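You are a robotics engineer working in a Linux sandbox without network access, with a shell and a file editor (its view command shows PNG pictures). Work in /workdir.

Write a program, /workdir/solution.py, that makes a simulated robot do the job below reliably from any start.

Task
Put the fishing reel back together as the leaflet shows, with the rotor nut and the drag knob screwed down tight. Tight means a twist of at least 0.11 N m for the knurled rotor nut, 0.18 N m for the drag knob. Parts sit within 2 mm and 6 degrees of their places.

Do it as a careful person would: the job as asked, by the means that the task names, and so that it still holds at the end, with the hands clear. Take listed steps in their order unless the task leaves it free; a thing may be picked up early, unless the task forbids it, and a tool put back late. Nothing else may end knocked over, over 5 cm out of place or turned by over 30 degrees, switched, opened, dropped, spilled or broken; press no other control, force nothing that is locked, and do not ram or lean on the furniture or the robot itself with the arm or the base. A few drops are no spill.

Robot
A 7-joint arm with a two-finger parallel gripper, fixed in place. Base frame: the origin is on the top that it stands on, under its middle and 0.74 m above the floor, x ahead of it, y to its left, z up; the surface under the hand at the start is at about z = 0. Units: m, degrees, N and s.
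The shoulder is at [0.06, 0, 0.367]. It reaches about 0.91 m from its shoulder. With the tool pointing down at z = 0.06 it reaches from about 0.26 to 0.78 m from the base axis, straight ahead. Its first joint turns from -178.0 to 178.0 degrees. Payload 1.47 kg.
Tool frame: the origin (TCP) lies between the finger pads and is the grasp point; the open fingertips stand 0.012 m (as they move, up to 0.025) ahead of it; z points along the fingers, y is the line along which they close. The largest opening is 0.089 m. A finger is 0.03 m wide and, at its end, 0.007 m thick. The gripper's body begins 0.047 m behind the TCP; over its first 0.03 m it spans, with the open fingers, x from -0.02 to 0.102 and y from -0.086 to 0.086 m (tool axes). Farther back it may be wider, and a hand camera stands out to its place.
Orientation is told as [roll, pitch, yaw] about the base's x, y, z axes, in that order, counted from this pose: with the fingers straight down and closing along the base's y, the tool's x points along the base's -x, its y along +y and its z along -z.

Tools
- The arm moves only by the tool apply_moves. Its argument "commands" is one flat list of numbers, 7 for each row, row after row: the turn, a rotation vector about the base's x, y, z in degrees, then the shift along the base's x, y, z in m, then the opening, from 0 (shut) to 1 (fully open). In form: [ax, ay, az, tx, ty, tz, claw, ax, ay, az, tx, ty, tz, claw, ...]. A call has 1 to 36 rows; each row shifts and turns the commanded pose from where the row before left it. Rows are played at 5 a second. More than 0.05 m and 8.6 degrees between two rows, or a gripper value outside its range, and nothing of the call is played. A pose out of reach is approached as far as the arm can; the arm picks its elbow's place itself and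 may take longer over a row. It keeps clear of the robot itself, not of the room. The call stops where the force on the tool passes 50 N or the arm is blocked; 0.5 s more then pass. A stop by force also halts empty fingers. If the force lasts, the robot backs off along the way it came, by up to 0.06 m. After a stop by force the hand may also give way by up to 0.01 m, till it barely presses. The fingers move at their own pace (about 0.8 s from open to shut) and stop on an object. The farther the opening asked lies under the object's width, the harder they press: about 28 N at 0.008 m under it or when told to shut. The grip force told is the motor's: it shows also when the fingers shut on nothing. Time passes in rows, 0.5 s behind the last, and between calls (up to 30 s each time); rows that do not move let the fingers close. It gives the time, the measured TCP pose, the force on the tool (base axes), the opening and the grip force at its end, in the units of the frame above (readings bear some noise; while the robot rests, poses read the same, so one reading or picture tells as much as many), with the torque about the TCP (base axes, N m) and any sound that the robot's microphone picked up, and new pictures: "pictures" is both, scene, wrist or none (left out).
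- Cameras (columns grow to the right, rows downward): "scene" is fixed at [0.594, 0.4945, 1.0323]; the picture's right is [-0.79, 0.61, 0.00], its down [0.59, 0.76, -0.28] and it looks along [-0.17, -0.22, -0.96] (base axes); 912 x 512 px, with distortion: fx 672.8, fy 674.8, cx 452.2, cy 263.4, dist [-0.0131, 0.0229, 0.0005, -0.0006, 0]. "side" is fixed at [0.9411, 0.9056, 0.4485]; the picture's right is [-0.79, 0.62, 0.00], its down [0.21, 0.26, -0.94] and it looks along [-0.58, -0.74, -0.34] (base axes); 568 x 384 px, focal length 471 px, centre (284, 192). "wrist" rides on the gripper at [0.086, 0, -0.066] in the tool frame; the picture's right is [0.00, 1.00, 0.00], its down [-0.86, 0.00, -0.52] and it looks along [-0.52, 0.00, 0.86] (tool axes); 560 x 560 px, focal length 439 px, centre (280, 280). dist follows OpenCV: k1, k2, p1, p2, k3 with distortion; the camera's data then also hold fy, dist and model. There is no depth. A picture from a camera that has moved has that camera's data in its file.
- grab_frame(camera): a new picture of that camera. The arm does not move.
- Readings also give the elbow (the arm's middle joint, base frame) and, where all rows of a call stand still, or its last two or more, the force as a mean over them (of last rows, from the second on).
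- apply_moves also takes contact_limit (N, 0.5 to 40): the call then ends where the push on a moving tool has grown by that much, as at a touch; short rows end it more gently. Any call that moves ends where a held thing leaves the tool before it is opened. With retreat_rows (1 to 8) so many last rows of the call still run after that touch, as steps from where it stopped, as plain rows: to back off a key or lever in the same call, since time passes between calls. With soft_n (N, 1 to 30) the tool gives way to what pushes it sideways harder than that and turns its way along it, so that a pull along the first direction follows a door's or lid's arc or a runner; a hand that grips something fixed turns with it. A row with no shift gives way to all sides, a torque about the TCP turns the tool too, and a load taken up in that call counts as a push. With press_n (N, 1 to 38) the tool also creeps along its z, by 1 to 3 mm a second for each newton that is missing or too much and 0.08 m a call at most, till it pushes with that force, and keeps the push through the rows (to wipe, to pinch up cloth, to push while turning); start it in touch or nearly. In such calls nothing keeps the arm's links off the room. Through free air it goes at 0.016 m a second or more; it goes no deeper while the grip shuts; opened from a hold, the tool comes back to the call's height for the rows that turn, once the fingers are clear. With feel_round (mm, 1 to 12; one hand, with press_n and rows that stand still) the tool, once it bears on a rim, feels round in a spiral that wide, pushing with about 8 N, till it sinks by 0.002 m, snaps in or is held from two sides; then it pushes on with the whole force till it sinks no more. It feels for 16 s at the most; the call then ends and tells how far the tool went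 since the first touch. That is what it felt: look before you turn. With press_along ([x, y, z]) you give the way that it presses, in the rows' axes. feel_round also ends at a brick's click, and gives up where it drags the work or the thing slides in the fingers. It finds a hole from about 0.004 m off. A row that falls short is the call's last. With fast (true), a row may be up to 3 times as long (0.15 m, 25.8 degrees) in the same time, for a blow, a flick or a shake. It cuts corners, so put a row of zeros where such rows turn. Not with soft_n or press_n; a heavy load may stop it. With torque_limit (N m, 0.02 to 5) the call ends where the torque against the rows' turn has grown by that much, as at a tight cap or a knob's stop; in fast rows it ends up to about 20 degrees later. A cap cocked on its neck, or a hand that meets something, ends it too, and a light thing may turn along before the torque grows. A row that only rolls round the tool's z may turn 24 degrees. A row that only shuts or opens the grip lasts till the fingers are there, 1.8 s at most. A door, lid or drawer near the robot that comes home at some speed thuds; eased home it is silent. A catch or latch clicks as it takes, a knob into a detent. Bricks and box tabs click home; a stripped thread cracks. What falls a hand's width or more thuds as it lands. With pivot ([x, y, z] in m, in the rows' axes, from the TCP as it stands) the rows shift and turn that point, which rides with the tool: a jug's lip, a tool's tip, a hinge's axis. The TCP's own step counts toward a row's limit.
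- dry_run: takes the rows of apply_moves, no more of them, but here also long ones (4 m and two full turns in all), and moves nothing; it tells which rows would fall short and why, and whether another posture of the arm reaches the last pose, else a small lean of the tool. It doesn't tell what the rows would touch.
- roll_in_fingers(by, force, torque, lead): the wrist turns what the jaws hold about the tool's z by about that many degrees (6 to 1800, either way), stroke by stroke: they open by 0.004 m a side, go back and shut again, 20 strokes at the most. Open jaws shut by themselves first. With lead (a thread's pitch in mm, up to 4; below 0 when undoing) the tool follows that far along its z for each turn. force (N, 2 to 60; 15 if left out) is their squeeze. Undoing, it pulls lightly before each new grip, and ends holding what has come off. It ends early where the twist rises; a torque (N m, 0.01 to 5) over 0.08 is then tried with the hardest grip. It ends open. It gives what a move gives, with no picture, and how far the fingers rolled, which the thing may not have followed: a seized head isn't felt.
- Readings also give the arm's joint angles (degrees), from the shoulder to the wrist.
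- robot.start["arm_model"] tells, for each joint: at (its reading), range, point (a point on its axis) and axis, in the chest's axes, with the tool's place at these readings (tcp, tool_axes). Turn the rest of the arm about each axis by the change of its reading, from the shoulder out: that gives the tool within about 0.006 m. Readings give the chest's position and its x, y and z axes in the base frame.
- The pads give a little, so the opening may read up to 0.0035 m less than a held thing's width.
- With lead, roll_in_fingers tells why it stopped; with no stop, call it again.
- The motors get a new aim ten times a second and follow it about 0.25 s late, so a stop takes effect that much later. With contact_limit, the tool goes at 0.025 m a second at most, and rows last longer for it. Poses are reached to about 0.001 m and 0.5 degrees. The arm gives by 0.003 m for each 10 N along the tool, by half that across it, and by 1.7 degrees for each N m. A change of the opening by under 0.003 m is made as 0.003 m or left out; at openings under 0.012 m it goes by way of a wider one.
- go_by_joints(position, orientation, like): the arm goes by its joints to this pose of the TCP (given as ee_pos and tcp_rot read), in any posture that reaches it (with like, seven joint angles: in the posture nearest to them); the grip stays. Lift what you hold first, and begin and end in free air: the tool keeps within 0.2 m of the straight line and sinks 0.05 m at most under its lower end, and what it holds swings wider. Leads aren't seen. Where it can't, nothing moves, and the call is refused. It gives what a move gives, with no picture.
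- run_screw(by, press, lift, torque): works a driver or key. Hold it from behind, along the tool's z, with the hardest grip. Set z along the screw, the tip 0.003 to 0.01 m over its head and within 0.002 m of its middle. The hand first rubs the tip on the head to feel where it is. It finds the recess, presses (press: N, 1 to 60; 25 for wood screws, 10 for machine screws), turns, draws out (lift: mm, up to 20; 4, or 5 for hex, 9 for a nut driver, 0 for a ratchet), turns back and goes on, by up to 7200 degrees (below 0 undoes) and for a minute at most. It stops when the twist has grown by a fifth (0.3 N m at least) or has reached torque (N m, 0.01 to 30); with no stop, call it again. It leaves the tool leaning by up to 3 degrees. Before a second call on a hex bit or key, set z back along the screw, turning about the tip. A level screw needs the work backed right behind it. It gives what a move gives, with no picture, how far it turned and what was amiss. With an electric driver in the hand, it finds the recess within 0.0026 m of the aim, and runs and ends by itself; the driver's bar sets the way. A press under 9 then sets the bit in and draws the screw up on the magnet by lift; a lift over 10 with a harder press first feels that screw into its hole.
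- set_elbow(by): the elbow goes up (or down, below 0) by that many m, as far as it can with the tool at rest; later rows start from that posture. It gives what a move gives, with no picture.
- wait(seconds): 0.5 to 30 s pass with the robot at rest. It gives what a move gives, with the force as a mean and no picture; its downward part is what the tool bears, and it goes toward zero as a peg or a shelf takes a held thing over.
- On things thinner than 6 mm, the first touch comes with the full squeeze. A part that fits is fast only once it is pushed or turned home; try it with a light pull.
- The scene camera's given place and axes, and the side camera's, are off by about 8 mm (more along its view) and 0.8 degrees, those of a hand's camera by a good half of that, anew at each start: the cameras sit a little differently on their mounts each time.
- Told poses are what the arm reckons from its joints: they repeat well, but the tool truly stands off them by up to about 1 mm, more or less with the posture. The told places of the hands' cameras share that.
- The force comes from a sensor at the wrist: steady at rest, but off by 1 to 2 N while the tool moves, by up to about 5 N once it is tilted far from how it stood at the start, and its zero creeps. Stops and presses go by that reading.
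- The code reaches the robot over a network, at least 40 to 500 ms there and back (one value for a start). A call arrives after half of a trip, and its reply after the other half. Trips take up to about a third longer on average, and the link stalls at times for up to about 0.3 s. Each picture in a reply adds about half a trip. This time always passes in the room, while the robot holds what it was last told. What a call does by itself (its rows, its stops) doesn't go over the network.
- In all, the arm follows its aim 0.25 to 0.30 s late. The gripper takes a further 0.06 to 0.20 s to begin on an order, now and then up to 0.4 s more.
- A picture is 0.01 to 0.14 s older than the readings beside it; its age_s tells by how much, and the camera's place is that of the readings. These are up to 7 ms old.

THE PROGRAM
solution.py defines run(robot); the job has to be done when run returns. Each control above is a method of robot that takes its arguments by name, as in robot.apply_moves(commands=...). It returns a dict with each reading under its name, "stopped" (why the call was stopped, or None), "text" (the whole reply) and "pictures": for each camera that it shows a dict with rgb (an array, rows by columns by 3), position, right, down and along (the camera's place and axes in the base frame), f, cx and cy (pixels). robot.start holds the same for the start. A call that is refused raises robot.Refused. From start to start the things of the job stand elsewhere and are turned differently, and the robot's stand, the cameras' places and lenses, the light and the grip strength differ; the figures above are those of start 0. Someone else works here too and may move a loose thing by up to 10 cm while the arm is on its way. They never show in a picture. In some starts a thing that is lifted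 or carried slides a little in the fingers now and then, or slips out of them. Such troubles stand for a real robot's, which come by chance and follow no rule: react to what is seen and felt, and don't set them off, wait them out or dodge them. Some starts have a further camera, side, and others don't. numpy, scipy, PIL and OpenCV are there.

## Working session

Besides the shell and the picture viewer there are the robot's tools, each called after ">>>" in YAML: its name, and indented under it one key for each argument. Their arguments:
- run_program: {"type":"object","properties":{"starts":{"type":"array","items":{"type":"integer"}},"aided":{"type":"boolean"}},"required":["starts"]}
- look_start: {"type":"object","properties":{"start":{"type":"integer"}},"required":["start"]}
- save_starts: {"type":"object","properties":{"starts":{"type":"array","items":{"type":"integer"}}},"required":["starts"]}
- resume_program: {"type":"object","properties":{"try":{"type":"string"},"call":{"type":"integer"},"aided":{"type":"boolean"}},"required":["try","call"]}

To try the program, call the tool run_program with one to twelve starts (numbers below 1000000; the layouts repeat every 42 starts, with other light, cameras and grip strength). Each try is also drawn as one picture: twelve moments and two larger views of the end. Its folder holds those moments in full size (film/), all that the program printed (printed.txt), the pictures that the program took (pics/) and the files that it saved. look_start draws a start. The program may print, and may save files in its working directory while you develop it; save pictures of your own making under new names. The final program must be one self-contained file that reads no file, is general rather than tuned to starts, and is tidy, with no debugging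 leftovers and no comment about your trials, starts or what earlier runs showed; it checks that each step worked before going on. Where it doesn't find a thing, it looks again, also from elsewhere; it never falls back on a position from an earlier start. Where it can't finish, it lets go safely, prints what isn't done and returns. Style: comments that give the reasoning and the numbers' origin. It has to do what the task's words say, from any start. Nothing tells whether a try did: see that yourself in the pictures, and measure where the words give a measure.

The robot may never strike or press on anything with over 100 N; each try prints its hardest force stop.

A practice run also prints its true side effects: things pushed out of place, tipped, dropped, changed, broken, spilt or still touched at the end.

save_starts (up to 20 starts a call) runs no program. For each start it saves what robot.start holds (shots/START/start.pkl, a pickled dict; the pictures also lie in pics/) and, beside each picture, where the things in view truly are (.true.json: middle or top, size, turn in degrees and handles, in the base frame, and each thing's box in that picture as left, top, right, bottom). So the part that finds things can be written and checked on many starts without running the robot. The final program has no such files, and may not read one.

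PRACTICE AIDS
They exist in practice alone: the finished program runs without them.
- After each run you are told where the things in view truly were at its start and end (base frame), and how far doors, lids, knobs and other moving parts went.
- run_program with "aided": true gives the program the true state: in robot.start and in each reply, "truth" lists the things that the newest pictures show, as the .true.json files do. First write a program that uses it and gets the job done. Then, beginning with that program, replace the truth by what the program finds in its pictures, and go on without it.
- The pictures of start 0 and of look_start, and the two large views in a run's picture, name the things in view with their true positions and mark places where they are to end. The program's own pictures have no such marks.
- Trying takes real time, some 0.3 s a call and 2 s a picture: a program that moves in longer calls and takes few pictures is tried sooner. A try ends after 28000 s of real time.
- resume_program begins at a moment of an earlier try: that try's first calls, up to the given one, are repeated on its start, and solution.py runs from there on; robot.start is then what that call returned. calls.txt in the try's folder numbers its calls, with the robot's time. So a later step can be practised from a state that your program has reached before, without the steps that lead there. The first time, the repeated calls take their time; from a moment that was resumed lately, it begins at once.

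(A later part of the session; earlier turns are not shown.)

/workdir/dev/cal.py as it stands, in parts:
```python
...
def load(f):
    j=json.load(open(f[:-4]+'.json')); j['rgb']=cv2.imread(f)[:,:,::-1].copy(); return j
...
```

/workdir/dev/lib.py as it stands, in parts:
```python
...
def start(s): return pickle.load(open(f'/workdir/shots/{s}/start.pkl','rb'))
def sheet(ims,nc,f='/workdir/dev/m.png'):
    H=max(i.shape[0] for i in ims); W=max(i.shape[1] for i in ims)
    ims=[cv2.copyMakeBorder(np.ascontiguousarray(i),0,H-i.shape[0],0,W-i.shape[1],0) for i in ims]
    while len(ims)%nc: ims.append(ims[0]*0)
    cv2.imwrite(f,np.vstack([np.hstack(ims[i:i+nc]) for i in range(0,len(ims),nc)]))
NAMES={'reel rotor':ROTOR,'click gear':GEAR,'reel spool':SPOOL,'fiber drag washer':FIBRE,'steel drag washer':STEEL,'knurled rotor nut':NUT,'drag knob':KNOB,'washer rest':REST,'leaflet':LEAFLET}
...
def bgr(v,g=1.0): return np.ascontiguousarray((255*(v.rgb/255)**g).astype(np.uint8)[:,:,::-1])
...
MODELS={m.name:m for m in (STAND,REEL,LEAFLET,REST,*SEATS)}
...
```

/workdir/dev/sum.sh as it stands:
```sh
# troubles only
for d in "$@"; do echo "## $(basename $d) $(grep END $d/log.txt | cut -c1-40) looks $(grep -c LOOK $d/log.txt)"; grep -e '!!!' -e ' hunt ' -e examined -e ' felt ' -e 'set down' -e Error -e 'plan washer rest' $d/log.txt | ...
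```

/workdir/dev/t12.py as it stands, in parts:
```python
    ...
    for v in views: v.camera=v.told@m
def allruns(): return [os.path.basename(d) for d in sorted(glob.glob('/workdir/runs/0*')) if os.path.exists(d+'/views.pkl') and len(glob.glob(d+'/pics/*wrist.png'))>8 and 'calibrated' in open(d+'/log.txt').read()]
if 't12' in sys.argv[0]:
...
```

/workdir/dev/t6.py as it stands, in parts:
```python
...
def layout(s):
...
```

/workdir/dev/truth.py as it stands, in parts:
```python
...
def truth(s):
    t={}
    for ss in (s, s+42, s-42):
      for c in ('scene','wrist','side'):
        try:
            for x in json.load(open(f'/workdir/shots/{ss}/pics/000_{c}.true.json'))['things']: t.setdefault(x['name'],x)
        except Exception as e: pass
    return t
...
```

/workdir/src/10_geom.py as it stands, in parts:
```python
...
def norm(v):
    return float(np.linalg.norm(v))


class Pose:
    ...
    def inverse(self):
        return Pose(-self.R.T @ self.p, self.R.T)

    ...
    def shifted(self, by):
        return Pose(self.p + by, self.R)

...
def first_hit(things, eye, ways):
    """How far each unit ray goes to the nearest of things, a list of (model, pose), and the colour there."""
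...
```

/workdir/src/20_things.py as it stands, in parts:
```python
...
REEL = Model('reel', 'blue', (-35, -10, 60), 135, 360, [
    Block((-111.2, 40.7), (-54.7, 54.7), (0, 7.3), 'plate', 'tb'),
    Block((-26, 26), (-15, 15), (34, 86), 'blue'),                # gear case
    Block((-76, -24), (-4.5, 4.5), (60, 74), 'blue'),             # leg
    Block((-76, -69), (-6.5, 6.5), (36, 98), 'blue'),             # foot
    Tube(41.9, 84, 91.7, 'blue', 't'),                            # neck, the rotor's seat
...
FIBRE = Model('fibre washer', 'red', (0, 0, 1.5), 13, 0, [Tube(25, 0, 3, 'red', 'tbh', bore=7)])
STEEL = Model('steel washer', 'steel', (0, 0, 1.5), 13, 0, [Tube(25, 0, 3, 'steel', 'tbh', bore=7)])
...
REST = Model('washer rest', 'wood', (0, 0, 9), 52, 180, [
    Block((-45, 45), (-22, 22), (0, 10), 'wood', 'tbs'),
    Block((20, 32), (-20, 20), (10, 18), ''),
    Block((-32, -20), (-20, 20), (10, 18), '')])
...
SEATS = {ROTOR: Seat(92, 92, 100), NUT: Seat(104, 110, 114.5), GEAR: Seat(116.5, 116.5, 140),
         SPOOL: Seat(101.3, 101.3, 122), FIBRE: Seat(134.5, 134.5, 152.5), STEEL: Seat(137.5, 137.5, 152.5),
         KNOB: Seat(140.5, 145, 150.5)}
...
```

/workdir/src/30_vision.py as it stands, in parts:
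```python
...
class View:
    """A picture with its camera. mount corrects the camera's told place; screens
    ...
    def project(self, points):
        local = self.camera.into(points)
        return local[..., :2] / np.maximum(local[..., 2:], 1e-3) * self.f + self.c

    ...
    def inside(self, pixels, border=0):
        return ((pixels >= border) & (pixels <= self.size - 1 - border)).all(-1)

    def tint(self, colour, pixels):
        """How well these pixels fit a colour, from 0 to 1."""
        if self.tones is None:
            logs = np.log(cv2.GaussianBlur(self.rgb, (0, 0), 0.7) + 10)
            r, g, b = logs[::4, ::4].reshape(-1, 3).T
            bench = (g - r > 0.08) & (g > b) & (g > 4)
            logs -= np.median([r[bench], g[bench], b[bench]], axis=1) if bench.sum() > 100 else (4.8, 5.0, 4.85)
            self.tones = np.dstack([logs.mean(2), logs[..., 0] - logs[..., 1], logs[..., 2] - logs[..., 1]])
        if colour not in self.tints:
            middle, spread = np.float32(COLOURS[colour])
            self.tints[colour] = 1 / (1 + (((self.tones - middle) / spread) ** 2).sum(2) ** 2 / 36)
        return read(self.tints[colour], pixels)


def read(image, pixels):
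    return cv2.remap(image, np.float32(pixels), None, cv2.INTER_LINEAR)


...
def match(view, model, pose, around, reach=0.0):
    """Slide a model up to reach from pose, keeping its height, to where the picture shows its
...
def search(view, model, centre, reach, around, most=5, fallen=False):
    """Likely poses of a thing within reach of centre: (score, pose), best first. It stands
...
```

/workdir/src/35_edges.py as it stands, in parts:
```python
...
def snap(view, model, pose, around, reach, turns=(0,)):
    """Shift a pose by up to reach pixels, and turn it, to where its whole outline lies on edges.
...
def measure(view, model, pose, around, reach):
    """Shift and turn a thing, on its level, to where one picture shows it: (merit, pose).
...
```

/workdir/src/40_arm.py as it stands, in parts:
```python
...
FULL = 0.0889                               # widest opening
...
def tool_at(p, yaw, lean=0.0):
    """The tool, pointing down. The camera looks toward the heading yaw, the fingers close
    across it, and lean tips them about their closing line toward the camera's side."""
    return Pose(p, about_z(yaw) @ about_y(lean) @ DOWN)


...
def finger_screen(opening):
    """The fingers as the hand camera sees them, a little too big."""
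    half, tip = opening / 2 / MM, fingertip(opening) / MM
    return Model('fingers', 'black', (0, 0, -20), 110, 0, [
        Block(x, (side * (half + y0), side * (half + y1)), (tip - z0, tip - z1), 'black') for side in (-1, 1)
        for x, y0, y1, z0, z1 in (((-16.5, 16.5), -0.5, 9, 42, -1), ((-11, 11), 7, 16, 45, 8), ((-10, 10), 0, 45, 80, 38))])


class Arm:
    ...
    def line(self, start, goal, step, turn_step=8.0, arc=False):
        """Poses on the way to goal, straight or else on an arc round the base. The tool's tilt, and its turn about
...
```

```bash
cd /workdir; cat runs/033_start178/log.txt; cat runs/033_start178/calls.txt | cut -c1-220; for d in runs/033*; do echo $d $(grep -e ' held ' $d/log.txt | grep -v left | cut -c13-) $(grep calibrated $d/log.txt | cut -c19-60) $(grep END $d/log.txt); done; python3 - <<'E'
exec(open('/workdir/dev/lib.py').read())
fs=sorted(glob.glob('runs/033_start178/pics/*.png')); print(fs)
sheet([cv2.resize(cv2.imread(f),None,fx=.7,fy=.7) for f in fs],3)
E
```

```text
   3.7 LOOK 0 <217.2 422.3 399.8 y-110.4 lean 30.1> [68 -26 2 142 1 34 -1]
   3.7 reel 0.09362 <90.5 581.7 0.0 y30.0>
   7.6 LOOK 1 <61.2 450.4 399.6 y-90.0 lean 30.0> [90 -26 -0 142 -1 34 0]
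   7.6 reel 0.06674 <278.9 211.8 0.0 y-15.0>
  10.3 LOOK 2 <-7.6 444.7 399.6 y-81.5 lean 30.0> [95 -26 3 142 2 34 -2]
  10.3 reel 0 None
  11.8 LOOK 3 <-7.6 444.7 399.6 y-81.5 lean 30.0> [95 -26 3 142 2 34 -2]
  11.8 reel 0 None
  15.1 LOOK 4 <351.9 342.6 400.2 y-130.2 lean 30.1> [49 -26 1 142 1 34 -1]
  15.1 reel 0.08923 <253.6 156.2 -0.0 y120.0>
  18.3 LOOK 5 <62.9 450.3 399.6 y-90.6 lean 30.0> [90 -26 -0 142 -1 34 1]
  18.3 reel 0.06633 <288.5 229.4 0.0 y15.0>
  18.3 !!! GIVE UP the reel is not to be seen
  20.9 END real 28.08 cpu 1.836
NoneType: None
1 2.7 s go_by_joints
2 3.7 s apply_moves
3 6.4 s go_by_joints
4 7.6 s apply_moves
5 9.2 s go_by_joints
6 10.3 s apply_moves
7 11.8 s apply_moves
8 14.1 s go_by_joints
9 15.1 s apply_moves
10 17.2 s go_by_joints
11 18.3 s apply_moves
12 19.8 s apply_moves
13 20.9 s apply_moves
runs/033_start177 rotor nut 0.1914 0.1042 drag knob 0.84 0.1399 <418.4 165.1 0.2 y104.7> 0.9492 <-2.2 -5.0 623.6 END real 856.8 cpu 34.33
runs/033_start178 20.9 END real 28.08 cpu 1.836
runs/033_start179 rotor nut 0.1857 0.1039 drag knob 0.7346 0.1398 <493.3 164.2 -0.0 y-50.5> 0.8273 <-0.9 1.9 661.0 END real 946.2 cpu 70.83
runs/033_start180 rotor nut 0.2471 0.104 drag knob 0.8646 0.1399 <481.5 -142.3 0.1 y59.0> 0.9273 <1.5 -1.8 577.5 END real 836.3 cpu 34.09
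runs/033_start181 rotor nut 0.2771 0.1039 drag knob 0.7492 0.1398 <449.6 308.3 0.0 y-37.9> 0.7939 <-0.3 -0.1 658.8 END real 874.6 cpu 40.12
runs/033_start182 rotor nut 0.1714 0.1039 drag knob 0.8486 0.1398 <529.9 133.2 0.0 y-90.1> 0.8879 <4.7 -0.0 598.9 END real 804 cpu 32.91
runs/033_start184 rotor nut 0.2386 0.1038 drag knob 0.8343 0.1398 <501.8 102.5 -0.1 y87.8> 0.943 <-3.8 1.4 - 663.8 END real 933.1 cpu 36.66
runs/033_start194 rotor nut 0.2486 0.1039 drag knob 0.9515 0.1397 <357.5 335.3 -0.0 y134.5> 0.9063 <1.1 -2.4 713.3 END real 956.6 cpu 39.67
runs/033_start205 rotor nut 0.2 0.104 drag knob 0.9062 0.1399 <441.4 287.2 0.1 y-31.9> 0.9243 <-2.5 -0.5 719.9 END real 1032 cpu 53.23
runs/033_start206 rotor nut 0.1886 0.1039 drag knob 0.6608 0.1398 <497.9 114.7 -0.0 y93.4> 0.8193 <-1.1 0.6 662.0 END real 931.9 cpu 32.03
runs/033_start212 rotor nut 0.1757 0.104 drag knob 0.8154 0.1399 <484.3 204.9 0.1 y125.6> 0.8615 <-0.2 -5.5 718.0 END real 974.5 cpu 66.1
runs/033_start216 rotor nut 0.1843 0.1036 drag knob 0.7146 0.1397 <426.1 203.9 -0.1 y122.6> 0.9034 <-5.3 4.0 753.0 END real 980.3 cpu 35.58
['runs/033_start178/pics/000_scene.png', 'runs/033_start178/pics/000_side.png', 'runs/033_start178/pics/000_wrist.png', 'runs/033_start178/pics/002_wrist.png', 'runs/033_start178/pics/005_wrist.png', 'runs/033_start178/pics/007_wrist.png', 'runs/033_start178/pics/009_wrist.png', 'runs/033_start178/pics/012_wrist.png', 'runs/033_start178/pics/015_wrist.png']
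```

View /workdir/dev/m.png

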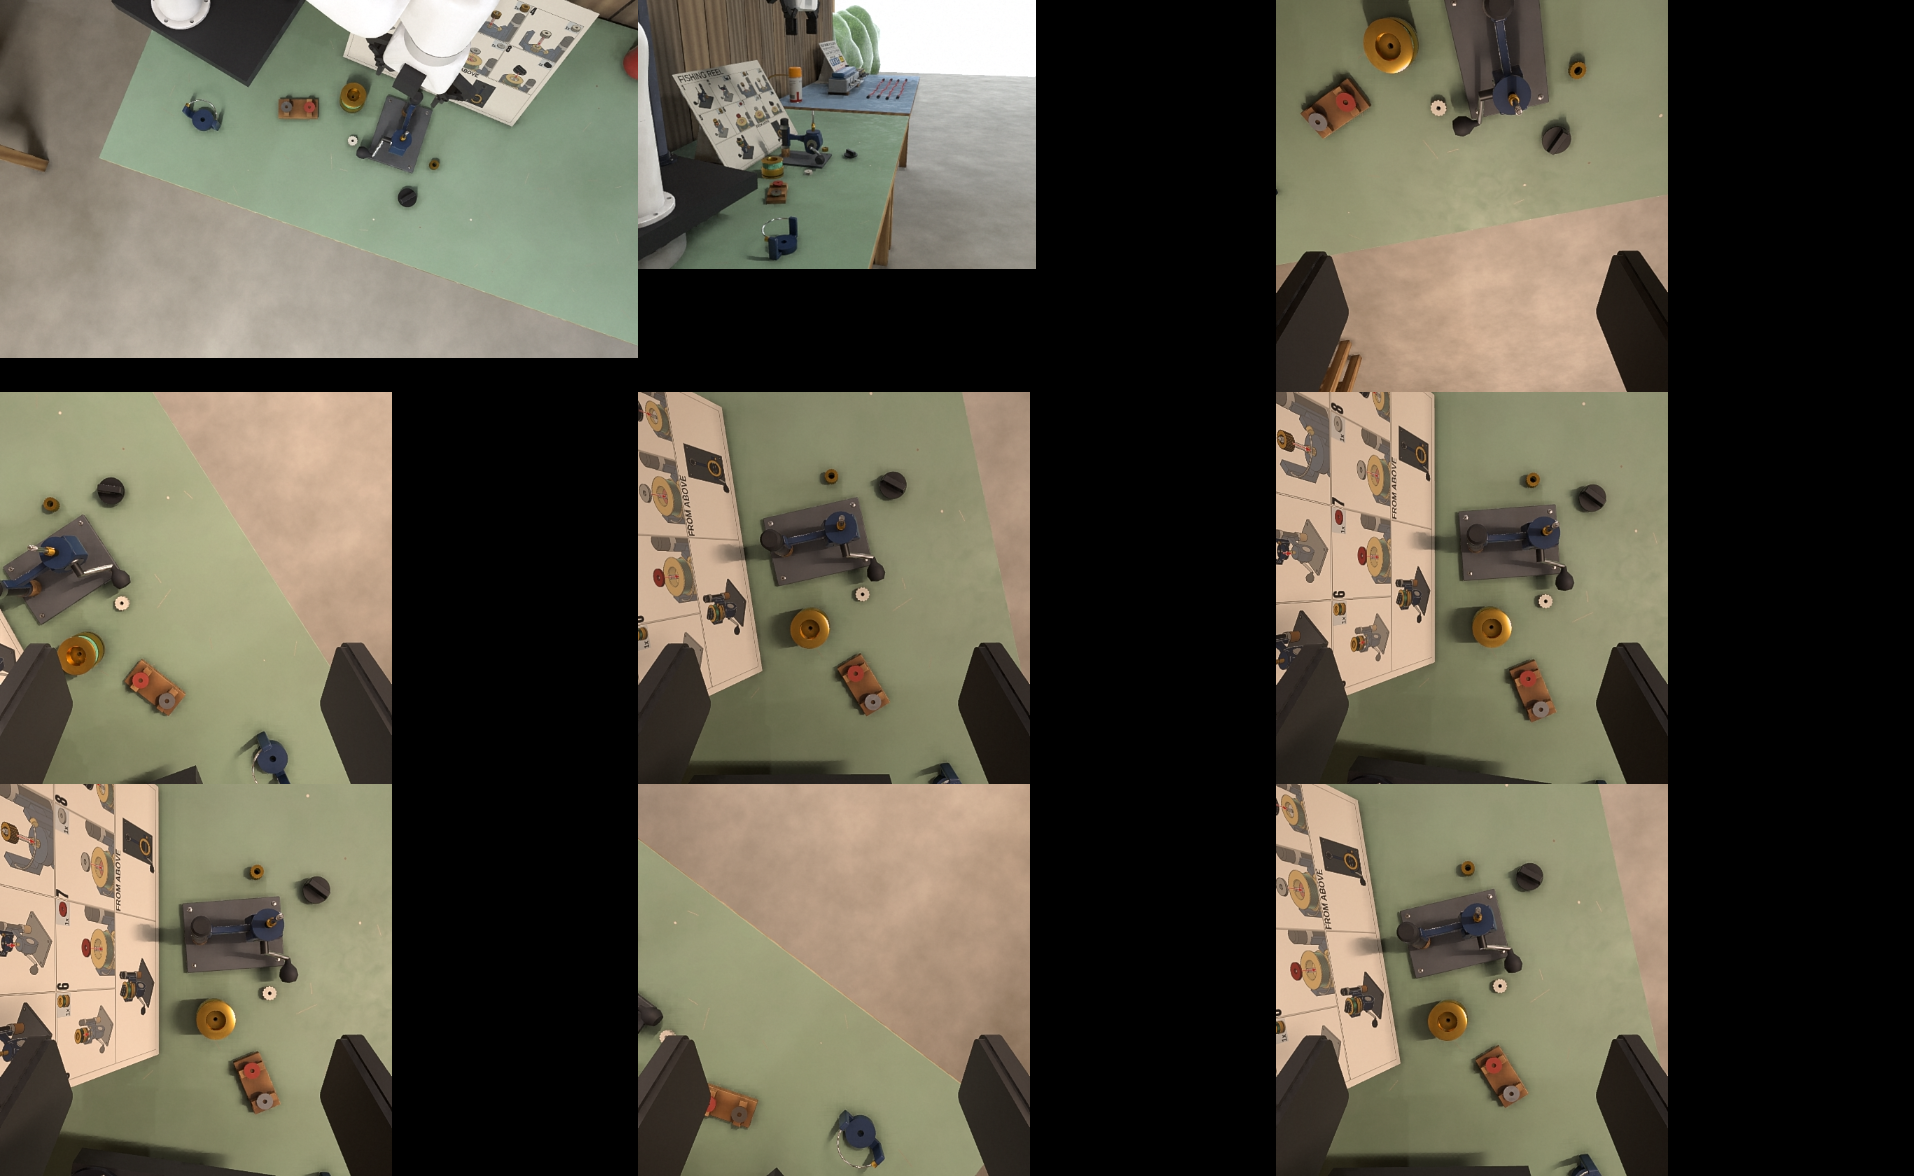

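>>> save_starts:
  starts: [1000,1001,1002,1003,1004,1005,1006,1007,1008,1009,1010,1011,1012,1013,1014,1015,1016,1017,1018,1019]

```text
shots/1000: start.pkl, pics/000_scene.true.json, pics/000_wrist.true.json, pics/000_side.true.json
shots/1001: start.pkl, pics/000_scene.true.json, pics/000_wrist.true.json, pics/000_side.true.json
shots/1002: start.pkl, pics/000_scene.true.json, pics/000_wrist.true.json, pics/000_side.true.json
shots/1003: start.pkl, pics/000_scene.true.json, pics/000_wrist.true.json, pics/000_side.true.json
shots/1004: start.pkl, pics/000_scene.true.json, pics/000_wrist.true.json, pics/000_side.true.json
shots/1005: start.pkl, pics/000_scene.true.json, pics/000_wrist.true.json, pics/000_side.true.json
shots/1006: start.pkl, pics/000_scene.true.json, pics/000_wrist.true.json, pics/000_side.true.json
shots/1007: start.pkl, pics/000_scene.true.json, pics/000_wrist.true.json, pics/000_side.true.json
shots/1008: start.pkl, pics/000_scene.true.json, pics/000_wrist.true.json, pics/000_side.true.json
shots/1009: start.pkl, pics/000_scene.true.json, pics/000_wrist.true.json, pics/000_side.true.json
shots/1010: start.pkl, pics/000_scene.true.json, pics/000_wrist.true.json, pics/000_side.true.json
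shots/1011: start.pkl, pics/000_scene.true.json, pics/000_wrist.true.json, pics/000_side.true.json
shots/1012: start.pkl, pics/000_scene.true.json, pics/000_wrist.true.json, pics/000_side.true.json
shots/1013: start.pkl, pics/000_scene.true.json, pics/000_wrist.true.json, pics/000_side.true.json
shots/1014: start.pkl, pics/000_scene.true.json, pics/000_wrist.true.json, pics/000_side.true.json
shots/1015: start.pkl, pics/000_scene.true.json, pics/000_wrist.true.json, pics/000_side.true.json
shots/1016: start.pkl, pics/000_scene.true.json, pics/000_wrist.true.json, pics/000_side.true.json
shots/1017: start.pkl, pics/000_scene.true.json, pics/000_wrist.true.json, pics/000_side.true.json
shots/1018: start.pkl, pics/000_scene.true.json, pics/000_wrist.true.json, pics/000_side.true.json
shots/1019: start.pkl, pics/000_scene.true.json, pics/000_wrist.true.json, pics/000_side.true.json
```

>>> save_starts:
  starts: [1020,1021,1022,1023,1024,1025,1026,1027,1028,1029,1030,1031,1032,1033,1034,1035,1036,1037,1038,1039]

```text
shots/1020: start.pkl, pics/000_scene.true.json, pics/000_wrist.true.json, pics/000_side.true.json
shots/1021: start.pkl, pics/000_scene.true.json, pics/000_wrist.true.json, pics/000_side.true.json
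shots/1022: start.pkl, pics/000_scene.true.json, pics/000_wrist.true.json, pics/000_side.true.json
shots/1023: start.pkl, pics/000_scene.true.json, pics/000_wrist.true.json, pics/000_side.true.json
shots/1024: start.pkl, pics/000_scene.true.json, pics/000_wrist.true.json, pics/000_side.true.json
shots/1025: start.pkl, pics/000_scene.true.json, pics/000_wrist.true.json, pics/000_side.true.json
shots/1026: start.pkl, pics/000_scene.true.json, pics/000_wrist.true.json, pics/000_side.true.json
shots/1027: start.pkl, pics/000_scene.true.json, pics/000_wrist.true.json, pics/000_side.true.json
shots/1028: start.pkl, pics/000_scene.true.json, pics/000_wrist.true.json, pics/000_side.true.json
shots/1029: start.pkl, pics/000_scene.true.json, pics/000_wrist.true.json, pics/000_side.true.json
shots/1030: start.pkl, pics/000_scene.true.json, pics/000_wrist.true.json, pics/000_side.true.json
shots/1031: start.pkl, pics/000_scene.true.json, pics/000_wrist.true.json, pics/000_side.true.json
shots/1032: start.pkl, pics/000_scene.true.json, pics/000_wrist.true.json, pics/000_side.true.json
shots/1033: start.pkl, pics/000_scene.true.json, pics/000_wrist.true.json, pics/000_side.true.json
shots/1034: start.pkl, pics/000_scene.true.json, pics/000_wrist.true.json, pics/000_side.true.json
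shots/1035: start.pkl, pics/000_scene.true.json, pics/000_wrist.true.json, pics/000_side.true.json
shots/1036: start.pkl, pics/000_scene.true.json, pics/000_wrist.true.json, pics/000_side.true.json
shots/1037: start.pkl, pics/000_scene.true.json, pics/000_wrist.true.json, pics/000_side.true.json
shots/1038: start.pkl, pics/000_scene.true.json, pics/000_wrist.true.json, pics/000_side.true.json
shots/1039: start.pkl, pics/000_scene.true.json, pics/000_wrist.true.json, pics/000_side.true.json
```

>>> save_starts:
  starts: [1040,1041,1042,1043,1044,1045,1046,1047,1048,1049,1050,1051,1052,1053,1054,1055,1056,1057,1058,1059]

```text
shots/1040: start.pkl, pics/000_scene.true.json, pics/000_wrist.true.json, pics/000_side.true.json
shots/1041: start.pkl, pics/000_scene.true.json, pics/000_wrist.true.json, pics/000_side.true.json
shots/1042: start.pkl, pics/000_scene.true.json, pics/000_wrist.true.json, pics/000_side.true.json
shots/1043: start.pkl, pics/000_scene.true.json, pics/000_wrist.true.json, pics/000_side.true.json
shots/1044: start.pkl, pics/000_scene.true.json, pics/000_wrist.true.json, pics/000_side.true.json
shots/1045: start.pkl, pics/000_scene.true.json, pics/000_wrist.true.json, pics/000_side.true.json
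shots/1046: start.pkl, pics/000_scene.true.json, pics/000_wrist.true.json, pics/000_side.true.json
shots/1047: start.pkl, pics/000_scene.true.json, pics/000_wrist.true.json, pics/000_side.true.json
shots/1048: start.pkl, pics/000_scene.true.json, pics/000_wrist.true.json, pics/000_side.true.json
shots/1049: start.pkl, pics/000_scene.true.json, pics/000_wrist.true.json, pics/000_side.true.json
shots/1050: start.pkl, pics/000_scene.true.json, pics/000_wrist.true.json, pics/000_side.true.json
shots/1051: start.pkl, pics/000_scene.true.json, pics/000_wrist.true.json, pics/000_side.true.json
shots/1052: start.pkl, pics/000_scene.true.json, pics/000_wrist.true.json, pics/000_side.true.json
shots/1053: start.pkl, pics/000_scene.true.json, pics/000_wrist.true.json, pics/000_side.true.json
shots/1054: start.pkl, pics/000_scene.true.json, pics/000_wrist.true.json, pics/000_side.true.json
shots/1055: start.pkl, pics/000_scene.true.json, pics/000_wrist.true.json, pics/000_side.true.json
shots/1056: start.pkl, pics/000_scene.true.json, pics/000_wrist.true.json, pics/000_side.true.json
shots/1057: start.pkl, pics/000_scene.true.json, pics/000_wrist.true.json, pics/000_side.true.json
shots/1058: start.pkl, pics/000_scene.true.json, pics/000_wrist.true.json, pics/000_side.true.json
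shots/1059: start.pkl, pics/000_scene.true.json, pics/000_wrist.true.json, pics/000_side.true.json
```

>>> save_starts:
  starts: [1060,1061,1062,1063,1064,1065,1066,1067,1068,1069,1070,1071,1072,1073,1074,1075,1076,1077,1078,1079]

```text
shots/1060: start.pkl, pics/000_scene.true.json, pics/000_wrist.true.json, pics/000_side.true.json
shots/1061: start.pkl, pics/000_scene.true.json, pics/000_wrist.true.json, pics/000_side.true.json
shots/1062: start.pkl, pics/000_scene.true.json, pics/000_wrist.true.json, pics/000_side.true.json
shots/1063: start.pkl, pics/000_scene.true.json, pics/000_wrist.true.json, pics/000_side.true.json
shots/1064: start.pkl, pics/000_scene.true.json, pics/000_wrist.true.json, pics/000_side.true.json
shots/1065: start.pkl, pics/000_scene.true.json, pics/000_wrist.true.json, pics/000_side.true.json
shots/1066: start.pkl, pics/000_scene.true.json, pics/000_wrist.true.json, pics/000_side.true.json
shots/1067: start.pkl, pics/000_scene.true.json, pics/000_wrist.true.json, pics/000_side.true.json
shots/1068: start.pkl, pics/000_scene.true.json, pics/000_wrist.true.json, pics/000_side.true.json
shots/1069: start.pkl, pics/000_scene.true.json, pics/000_wrist.true.json, pics/000_side.true.json
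shots/1070: start.pkl, pics/000_scene.true.json, pics/000_wrist.true.json, pics/000_side.true.json
shots/1071: start.pkl, pics/000_scene.true.json, pics/000_wrist.true.json, pics/000_side.true.json
shots/1072: start.pkl, pics/000_scene.true.json, pics/000_wrist.true.json, pics/000_side.true.json
shots/1073: start.pkl, pics/000_scene.true.json, pics/000_wrist.true.json, pics/000_side.true.json
shots/1074: start.pkl, pics/000_scene.true.json, pics/000_wrist.true.json, pics/000_side.true.json
shots/1075: start.pkl, pics/000_scene.true.json, pics/000_wrist.true.json, pics/000_side.true.json
shots/1076: start.pkl, pics/000_scene.true.json, pics/000_wrist.true.json, pics/000_side.true.json
shots/1077: start.pkl, pics/000_scene.true.json, pics/000_wrist.true.json, pics/000_side.true.json
shots/1078: start.pkl, pics/000_scene.true.json, pics/000_wrist.true.json, pics/000_side.true.json
shots/1079: start.pkl, pics/000_scene.true.json, pics/000_wrist.true.json, pics/000_side.true.json
```

>>> save_starts:
  starts: [1080,1081,1082,1083,1084,1085,1086,1087,1088,1089,1090,1091,1092,1093,1094,1095,1096,1097,1098,1099]

```text
shots/1080: start.pkl, pics/000_scene.true.json, pics/000_wrist.true.json, pics/000_side.true.json
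shots/1081: start.pkl, pics/000_scene.true.json, pics/000_wrist.true.json, pics/000_side.true.json
shots/1082: start.pkl, pics/000_scene.true.json, pics/000_wrist.true.json, pics/000_side.true.json
shots/1083: start.pkl, pics/000_scene.true.json, pics/000_wrist.true.json, pics/000_side.true.json
shots/1084: start.pkl, pics/000_scene.true.json, pics/000_wrist.true.json, pics/000_side.true.json
shots/1085: start.pkl, pics/000_scene.true.json, pics/000_wrist.true.json, pics/000_side.true.json
shots/1086: start.pkl, pics/000_scene.true.json, pics/000_wrist.true.json, pics/000_side.true.json
shots/1087: start.pkl, pics/000_scene.true.json, pics/000_wrist.true.json, pics/000_side.true.json
shots/1088: start.pkl, pics/000_scene.true.json, pics/000_wrist.true.json, pics/000_side.true.json
shots/1089: start.pkl, pics/000_scene.true.json, pics/000_wrist.true.json, pics/000_side.true.json
shots/1090: start.pkl, pics/000_scene.true.json, pics/000_wrist.true.json, pics/000_side.true.json
shots/1091: start.pkl, pics/000_scene.true.json, pics/000_wrist.true.json, pics/000_side.true.json
shots/1092: start.pkl, pics/000_scene.true.json, pics/000_wrist.true.json, pics/000_side.true.json
shots/1093: start.pkl, pics/000_scene.true.json, pics/000_wrist.true.json, pics/000_side.true.json
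shots/1094: start.pkl, pics/000_scene.true.json, pics/000_wrist.true.json, pics/000_side.true.json
shots/1095: start.pkl, pics/000_scene.true.json, pics/000_wrist.true.json, pics/000_side.true.json
shots/1096: start.pkl, pics/000_scene.true.json, pics/000_wrist.true.json, pics/000_side.true.json
shots/1097: start.pkl, pics/000_scene.true.json, pics/000_wrist.true.json, pics/000_side.true.json
shots/1098: start.pkl, pics/000_scene.true.json, pics/000_wrist.true.json, pics/000_side.true.json
shots/1099: start.pkl, pics/000_scene.true.json, pics/000_wrist.true.json, pics/000_side.true.json
```

```bash
cd /workdir && df -h . | tail -1 && cat > dev/t13.py <<'E'
exec(open('/workdir/dev/lib.py').read())
def bench_of(rgb):
    logs=np.log(cv2.GaussianBlur(np.float32(rgb),(0,0),2)+10)[::4,::4].reshape(-1,3); r,g,b=logs.T
    gr=g-(r+b)/2; ok=(g>4)&(np.abs(r-b)<0.35); top=np.percentile(gr[ok],95); m=ok&(gr>top-0.05)
    return np.median(logs[m],0),m.mean(),top
rows=[]
files=[(f,f.split('/')[1]) for f in glob.glob('shots/*/pics/000_scene.png')+glob.glob('shots/*/pics/000_wrist.png')]
files+=[(sorted(glob.glob(d+'/pics/*wrist.png'))[1],'r'+d.split('start')[1]) for d in glob.glob('runs/02[4689]*')+glob.glob('runs/03[23]*') if len(glob.glob(d+'/pics/*wrist.png'))>2]
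for f,s in files:
    b,sh,top=bench_of(cv2.imread(f)[:,:,::-1]); rows.append((f,s,b,sh,top))
pickle.dump(rows,open('dev/casts.pkl','wb'))
im=np.full((800,1400,3),255,np.uint8)
X=lambda x:int(500+x*1200); Y=lambda y:int(200-y*1200)
for k in np.arange(-.5,.21,.1): cv2.line(im,(X(k),0),(X(k),800),(200,200,200)); cv2.line(im,(0,Y(k)),(750,Y(k)),(200,200,200)); cv2.putText(im,'%.1f'%k,(X(k),15),0,.4,0); cv2.putText(im,'%.1f'%k,(0,Y(k)),0,.4,0)
for k in np.arange(4,5.6,.25): cv2.putText(im,'%.2f'%k,(int(780+(k-4)*380),15),0,.4,0)
for k in np.arange(0,.31,.05): cv2.putText(im,'%.2f'%k,(760,int(700-k*2000)),0,.4,0)
for f,s,b,sh,top in rows:
    c=(0,0,255) if 'wrist' in f else (255,0,0); cv2.putText(im,s,(X(b[0]-b[1]),Y(b[2]-b[1])),0,.3,c); cv2.putText(im,s,(int(780+(b[1]-4)*380),int(700-(b[1]-(b[0]+b[2])/2)*2000)),0,.3,c)
cv2.imwrite('dev/m.png',im)
E
python3 dev/t13.py
```

```text
/dev/vda        252G  4.0G   78G   5% /
```

View /workdir/dev/m.png

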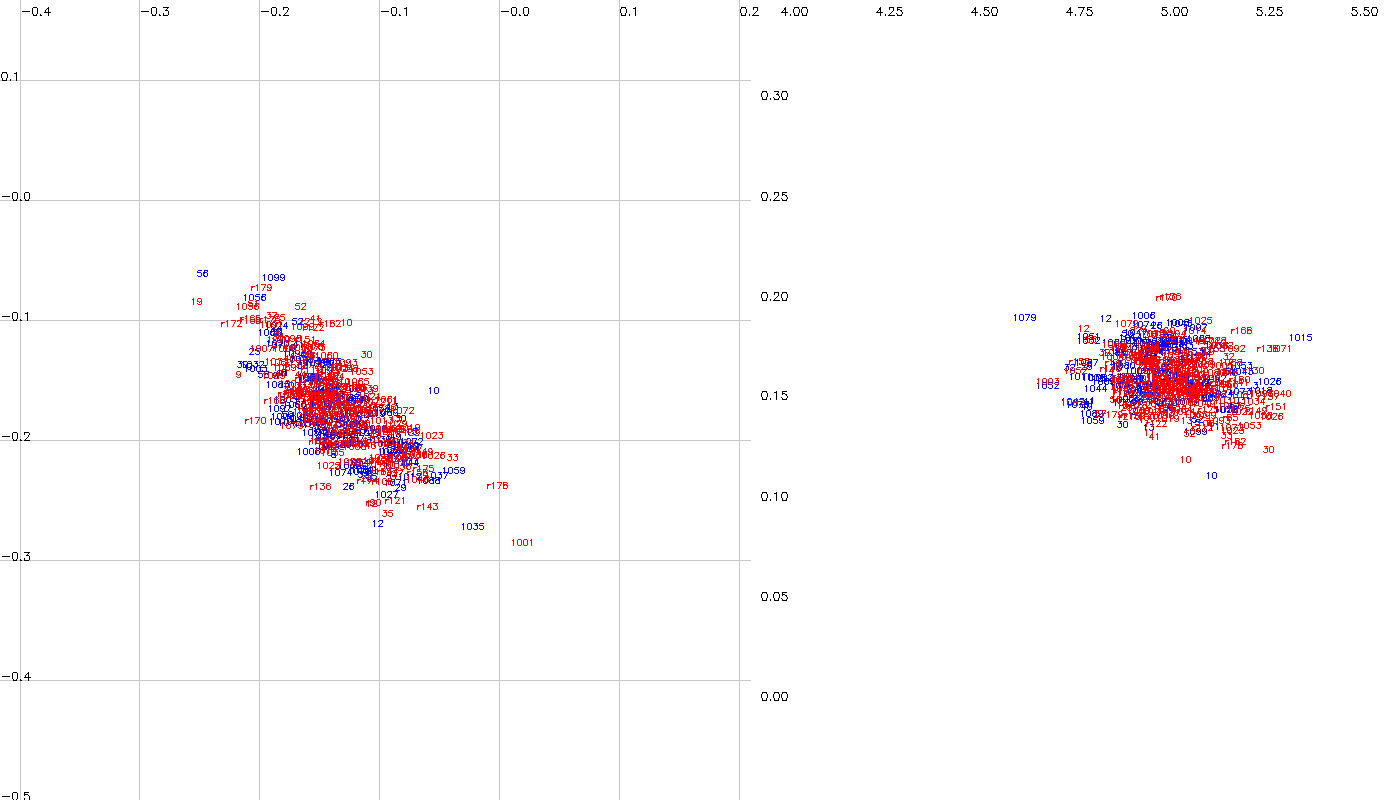

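```bash
cd /workdir && cat > dev/sub.py <<'E'
def sub(p,a,b):
    p='/workdir/src/'+p if not p.startswith(('src','dev')) else '/workdir/'+p
    s=open(p).read(); assert s.count(a)==1,(p,a,s.count(a)); open(p,'w').write(s.replace(a,b))
E
python3 - <<'E'
exec(open('dev/sub.py').read())
sub('30_vision.py',"""            bench = (g - r > 0.08) & (g > b) & (g > 4)
""","""            # A cast makes the bench warmer or cooler, but leaves it 0.11 to 0.2 greener than grey.
            bench = (np.abs(g - (r + b) / 2 - 0.16) < 0.085) & (np.abs(r - b) < 0.5) & (g > 4)
""")
E
cat > dev/t14.py <<'E'
# colour scores of everything in the saved starts' wrist and scene pictures
exec(open('/workdir/dev/t6.py').read().split("if __name__")[0])
import functools
lay=functools.cache(lambda s: layout(s)[1])
out=[]
S=sorted(int(os.path.basename(d)) for d in glob.glob('shots/*')); S=[s for s in S if s%42%2==int(sys.argv[1])]
for s in S:
    P=lay(s%42); st=start(s)
    for cam in ('wrist','scene'):
        tool=tool_at(st['ee_pos'],0); v=View(st['pictures'][cam],screens=[(finger_screen(FULL),v0:=View(st['pictures'][cam]).told@CAM_IN_TOOL.inverse())] if cam=='wrist' else [])
        vis={NAMES[x['name']] for x in json.load(open(f'shots/{s}/pics/000_{cam}.true.json'))['things'] if x['name'] in NAMES}
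        for m in (REEL,REST,*SEATS):
            if m not in P or (m is not REEL and m not in vis): continue
            pts=P[m].out(m.corners); w=pts-v.camera.p
            if not v.inside(v.project(pts),10).all() or np.isfinite(first_hit(v.screens,v.camera.p,w/np.linalg.norm(w,axis=1)[:,None])[0]).any(): continue
            ar=[]
            if m in (FIBRE,STEEL):
                f=search(v,REST,P[REST].p,.06,[],2)
                if not f: continue
                ar=[(REST,f[0][1])]; sc=match(v,m,P[m].shifted(f[0][1].p-P[REST].p),ar,.006)[0]
            else: sc=max([x for x,p in search(v,m,P[m].p,.15,[],4) if norm(p.p-P[m].p)<.04],default=0)
            out.append((cam,m.name,s,sc))
pickle.dump(out,open(f'/tmp/t14_{sys.argv[1]}.pkl','wb'))
E
(python3 dev/t14.py 0 & python3 dev/t14.py 1; wait); python3 - <<'E'
import pickle,collections,numpy as np
o=pickle.load(open('/tmp/t14_0.pkl','rb'))+pickle.load(open('/tmp/t14_1.pkl','rb')); D=collections.defaultdict(list)
for c,m,s,x in o: D[c,m].append((round(x,2),s))
for k,v in sorted(D.items()): v.sort(); print(k,len(v),'median',v[len(v)//2][0],v[:7])
E
```

```text
('scene', 'click gear') 160 median 0.94 [(0, 9), (0, 1082), (0.68, 1043), (0.81, 47), (0.84, 3), (0.85, 1000), (0.87, 36)]
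('scene', 'drag knob') 160 median 0.91 [(0.3, 1082), (0.57, 1009), (0.71, 1040), (0.76, 1086), (0.81, 1000), (0.82, 12), (0.82, 27)]
('scene', 'fibre washer') 159 median 0.84 [(0.54, 1089), (0.61, 9), (0.69, 1035), (0.72, 52), (0.73, 1046), (0.75, 36), (0.76, 49)]
('scene', 'reel') 160 median 0.89 [(0, 27), (0, 1082), (0, 1087), (0.67, 51), (0.68, 1057), (0.7, 29), (0.78, 18)]
('scene', 'rotor') 160 median 0.95 [(0, 1091), (0.67, 48), (0.85, 27), (0.88, 2), (0.88, 59), (0.88, 1059), (0.89, 51)]
('scene', 'rotor nut') 160 median 0.75 [(0, 1044), (0, 1078), (0.4, 2), (0.46, 1086), (0.6, 1058), (0.61, 39), (0.61, 50)]
('scene', 'spool') 160 median 0.84 [(0.42, 1067), (0.49, 29), (0.62, 9), (0.64, 38), (0.75, 8), (0.75, 22), (0.76, 1030)]
('scene', 'steel washer') 159 median 0.75 [(0.34, 1023), (0.39, 1015), (0.4, 1016), (0.43, 1099), (0.45, 1058), (0.46, 34), (0.49, 9)]
('scene', 'washer rest') 47 median 0.86 [(0, 23), (0.51, 1089), (0.64, 21), (0.79, 1040), (0.79, 1070), (0.8, 1091), (0.82, 1049)]
('wrist', 'click gear') 102 median 0.93 [(0.74, 13), (0.76, 1026), (0.76, 1093), (0.8, 54), (0.83, 1060), (0.85, 28), (0.85, 45)]
('wrist', 'drag knob') 73 median 0.84 [(0.38, 50), (0.44, 1058), (0.48, 1099), (0.54, 57), (0.55, 58), (0.55, 1013), (0.56, 1015)]
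('wrist', 'fibre washer') 90 median 0.88 [(0.47, 37), (0.47, 1041), (0.49, 1069), (0.51, 42), (0.51, 1080), (0.52, 1055), (0.6, 1071)]
('wrist', 'reel') 60 median 0.86 [(0.73, 1013), (0.75, 10), (0.75, 1058), (0.76, 13), (0.77, 30), (0.78, 1060), (0.8, 50)]
('wrist', 'rotor') 85 median 0.9 [(0.51, 1021), (0.55, 54), (0.56, 1045), (0.58, 1015), (0.59, 37), (0.7, 1013), (0.74, 1033)]
('wrist', 'rotor nut') 90 median 0.84 [(0, 1014), (0.18, 48), (0.31, 1041), (0.36, 37), (0.41, 1013), (0.42, 30), (0.42, 1099)]
('wrist', 'spool') 63 median 0.83 [(0.67, 1077), (0.7, 17), (0.75, 30), (0.76, 1031), (0.76, 1060), (0.77, 10), (0.77, 27)]
('wrist', 'steel washer') 82 median 0.79 [(0.4, 1041), (0.41, 1056), (0.43, 1048), (0.45, 1084), (0.47, 22), (0.48, 1001), (0.52, 1037)]
('wrist', 'washer rest') 21 median 0.87 [(0.46, 1080), (0.49, 1055), (0.68, 1060), (0.73, 47), (0.79, 1083), (0.8, 56), (0.82, 33)]
```

```bash
cd /workdir && cat > /tmp/v.py <<'E'
exec(open('/workdir/dev/t6.py').read().split("if __name__")[0])
o=pickle.load(open('/tmp/t14_0.pkl','rb'))+pickle.load(open('/tmp/t14_1.pkl','rb'))
o=sorted([x for x in o if x[0]=='wrist'],key=lambda x:x[3])[:32]; ims=[]
for c,n,s,sc in sorted(o,key=lambda x:x[1]):
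    m=MODELS[n]; P=truth(s); v=View(start(s)['pictures']['wrist']); ar=[(REST,P[REST])] if m in (FIBRE,STEEL) else []
    p=snap(v,m,P[m],ar,14)[1]
    if ar: ar=[(REST,P[REST].shifted(p.p-P[m].p))]
    mer,p=measure(v,m,p,ar,.005); u=v.project(p.out(m.middle)); r=int(m.radius*1800)+5
    im=cv2.resize(cv2.getRectSubPix(bgr(v),(2*r,2*r),tuple(map(float,u))),(170,170),interpolation=cv2.INTER_CUBIC); cv2.putText(im,f'{s} {sc:.2f} {mer:.2f}',(2,14),0,.5,(0,0,255),1); ims.append(im)
sheet(ims,8)
E
python3 /tmp/v.py
```

```text
(no output)
```

View /workdir/dev/m.png

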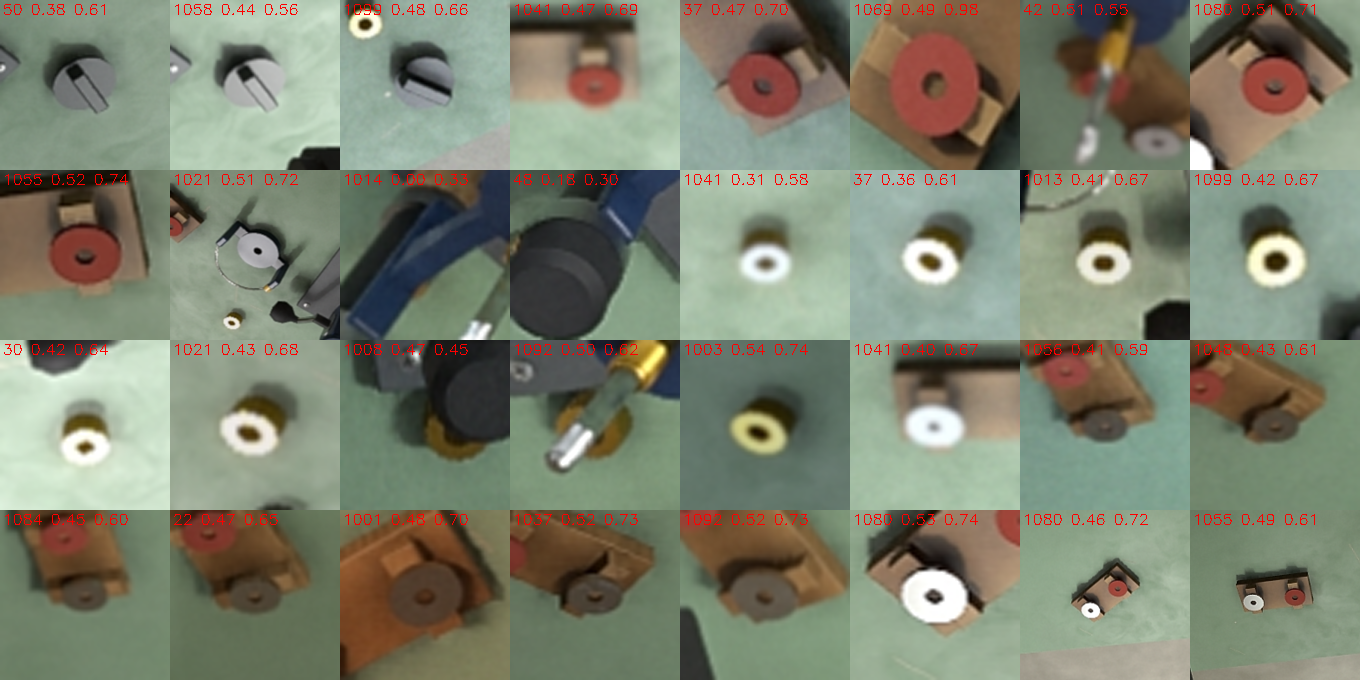

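```bash
cd /workdir && for d in runs/033_start{177,179,180,194,206}; do sed -n '/===== drag knob/,$p' $d/log.txt | grep ' turned 10 ' | sed 's/.*\] \[\(.*\)\] \[.*/\1/' | awk '{printf "%s ",$3}'; echo; sed -n '/===== rotor nut/,/===== click/p' $d/log.txt | grep ' turned 3 ' | sed 's/.*\] \[\(.*\)\] \[.*/\1/' | awk '{printf "%s ",$3}'; echo; done; N=20 sh dev/sum.sh runs/033* | grep -v '^##' | cut -c1-140; grep -h 'on shaft' runs/033*/log.txt | sed 's/.*on shaft \([a-z ]*\)\[.*\] \([^ ]*\) \([^ ]*\) <[^ ]* [^ ]* \([^ ]*\) .*/\1;\2;\3;\4/' | awk -F';' '{a[$1]=a[$1] sprintf(" %.2f/%s",$3+0.2*$2,$4)} END{for(k in a) print k,a[k]}'
```

```text
0.09 0.09 0.15 0.17 0.17 0.23 0.33 0.37 0.46 0.55 0.57 0.56 0.6 0.69 0.7 0.61 0.72 0.72 0.71 0.72 0.72 0.72 0.73 0.72 0.72 
0.14 0.19 0.18 0.18 0.29 
0.15 0.25 0.18 0.2 0.31 0.32 0.42 0.63 0.62 0.65 0.65 0.64 0.65 0.65 0.66 0.66 0.66 0.66 0.66 0.66 0.68 0.67 0.67 0.69 0.68 0.67 
0.12 0.15 0.2 0.2 0.19 0.25 
0.13 0.17 0.19 0.22 0.3 0.32 0.36 0.49 0.51 0.51 0.61 0.61 0.73 0.67 0.69 0.72 0.72 0.74 0.73 0.73 0.73 0.74 0.74 0.75 0.75 0.84 
0.11 0.13 0.16 0.19 0.18 0.17 0.34 
0.09 0.14 0.13 0.22 0.21 0.24 0.34 0.39 0.43 0.52 0.59 0.59 0.65 0.68 0.69 0.71 0.7 0.71 0.71 0.71 0.72 0.72 0.71 0.72 0.72 0.71 1.07 
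0.12 0.15 0.17 0.18 0.17 0.19 0.38 
0.11 0.14 0.18 0.18 0.25 0.3 0.4 0.37 0.51 0.59 0.59 0.63 0.63 0.64 0.73 0.74 0.73 0.74 0.72 0.75 0.74 0.74 0.73 0.75 0.75 0.73 
0.15 0.17 0.2 0.17 0.2 0.35 
  18.3 !!! GIVE UP the reel is not to be seen
 249.1 felt <480.6 -142.0 115.3 y-0.6 tilt 0.7> [0 0.3 1] 0.0205
 348.8 plan washer rest <799.0 249.1 -0.0 y8.2> <794.1 248.4 29.4 y-171.8 lean 24.0> 0 [-0.4026 -0.05805 0.9135] True False
 311.5 !!! TROUBLE stopped in row 6: the held thing left the tool; the commanded pose is now the measured one <246.4 292.7 112.0 y-123.5 lea
 312.8 hunt spool [246.3 292.8 0] 0.32
 330.7 examined spool 2 0.9201 <226.3 286.8 -0.8 y-0.0> [226.3 286.8 21.69]
 276.4 !!! TROUBLE stopped in row 11: the held thing left the tool; the commanded pose is now the measured one <505.4 358.5 157.3 y-135.9 le
 277.6 hunt spool [505.2 358.2 0] 0.32
 292.2 examined spool 2 0.7103 <670.8 369.8 45.0 y0.0 lean 0.0> [670.8 369.8 22.49]
 316.1 set down spool <478.4 431.0 31.8 y-39.9 lean 87.9> <472.8 436.0 34.8 y-42.0 lean 71.9> stopped in row 15: the force on the tool chang
 320.9 hunt spool [478.4 431 31.82] 0.32
 340.8 examined spool 2 0.7983 <475.8 428.4 28.5 y-221.1 lean 90.0> [458.9 443.2 28.49]
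 453.1 felt <443.7 288.1 152.4 y117.9 tilt 0.7> [-0.3 0.4 0.4] 0.0227
  65.8 !!! TROUBLE stopped in row 1: the held thing left the tool; the commanded pose is now the measured one <571.3 295.4 91.9 y-107.6 lean
  66.9 hunt rotor [568.8 287.3 0] 0.32
  98.8 examined rotor 2 0.882 <573.0 355.6 -0.2 y100.2> [573 355.6 20.82]
 331.3 !!! TROUBLE the fingers missed the spool <412.6 132.9 40.2 y-164.6 lean 0.2> 0.0458
 334.7 hunt spool [412.4 132.4 -2.82e-12] 0.32
 351.1 examined spool 2 0.8978 <344.0 183.7 -0.5 y0.0> [344 183.7 21.96]
 383.8 hunt fibre washer [801.8 298.9 -1.041e-13] 0.25
spool   0.91/101.8 0.98/100.4 0.99/100.7 0.96/100.4 0.99/100.0 0.97/100.8 1.01/101.1 0.66/101.7 0.94/100.4 0.97/101.1 0.98/100.5
steel washer   0.97/138.2 1.05/138.0 1.05/136.9 0.90/138.1 1.04/137.7 0.98/138.0 1.02/138.0 1.06/138.0 1.01/138.1 1.05/139.4 1.06/138.1
drag knob   0.98/145.0 0.80/140.5 0.94/144.9 0.98/139.8 0.99/145.1 0.76/140.3 0.85/144.3 1.01/139.6 1.05/144.7 0.98/139.8 1.05/145.0 1.04/140.4 1.03/145.0 0.95/139.9 0.93/144.9 1.01/140.3 0.99/144.5 0.85/139.7 0.92/144.9 0.76/140.3 0.99/144.8 0.95/140.0
rotor nut   0.95/110.1 0.96/104.1 0.99/109.9 0.96/104.1 0.99/109.4 0.64/104.4 0.92/110.0 0.91/104.8 0.97/110.2 0.94/103.8 0.99/109.8 0.83/103.9 0.99/109.9 0.91/103.7 0.94/110.1 0.98/104.2 1.01/110.1 0.95/104.0 0.98/110.1 0.83/104.7 0.98/109.8 0.95/104.5
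fibre washer   0.77/134.4 0.71/135.0 0.84/134.8 0.75/134.5 0.81/134.5 0.80/133.8 0.80/134.4 0.78/135.5 0.64/135.5 0.77/134.4 0.80/134.2
click gear   0.77/116.6 0.80/116.5 0.82/116.4 0.72/115.9 0.72/116.8 0.84/116.2 0.85/116.0 0.84/116.3 0.87/117.1 0.75/115.9 0.79/116.6
rotor   0.83/91.7 0.97/91.6 1.00/92.0 0.97/91.5 0.82/91.0 0.83/91.6 1.03/91.7 0.83/91.8 0.91/91.3 0.95/91.8 0.98/91.4
```

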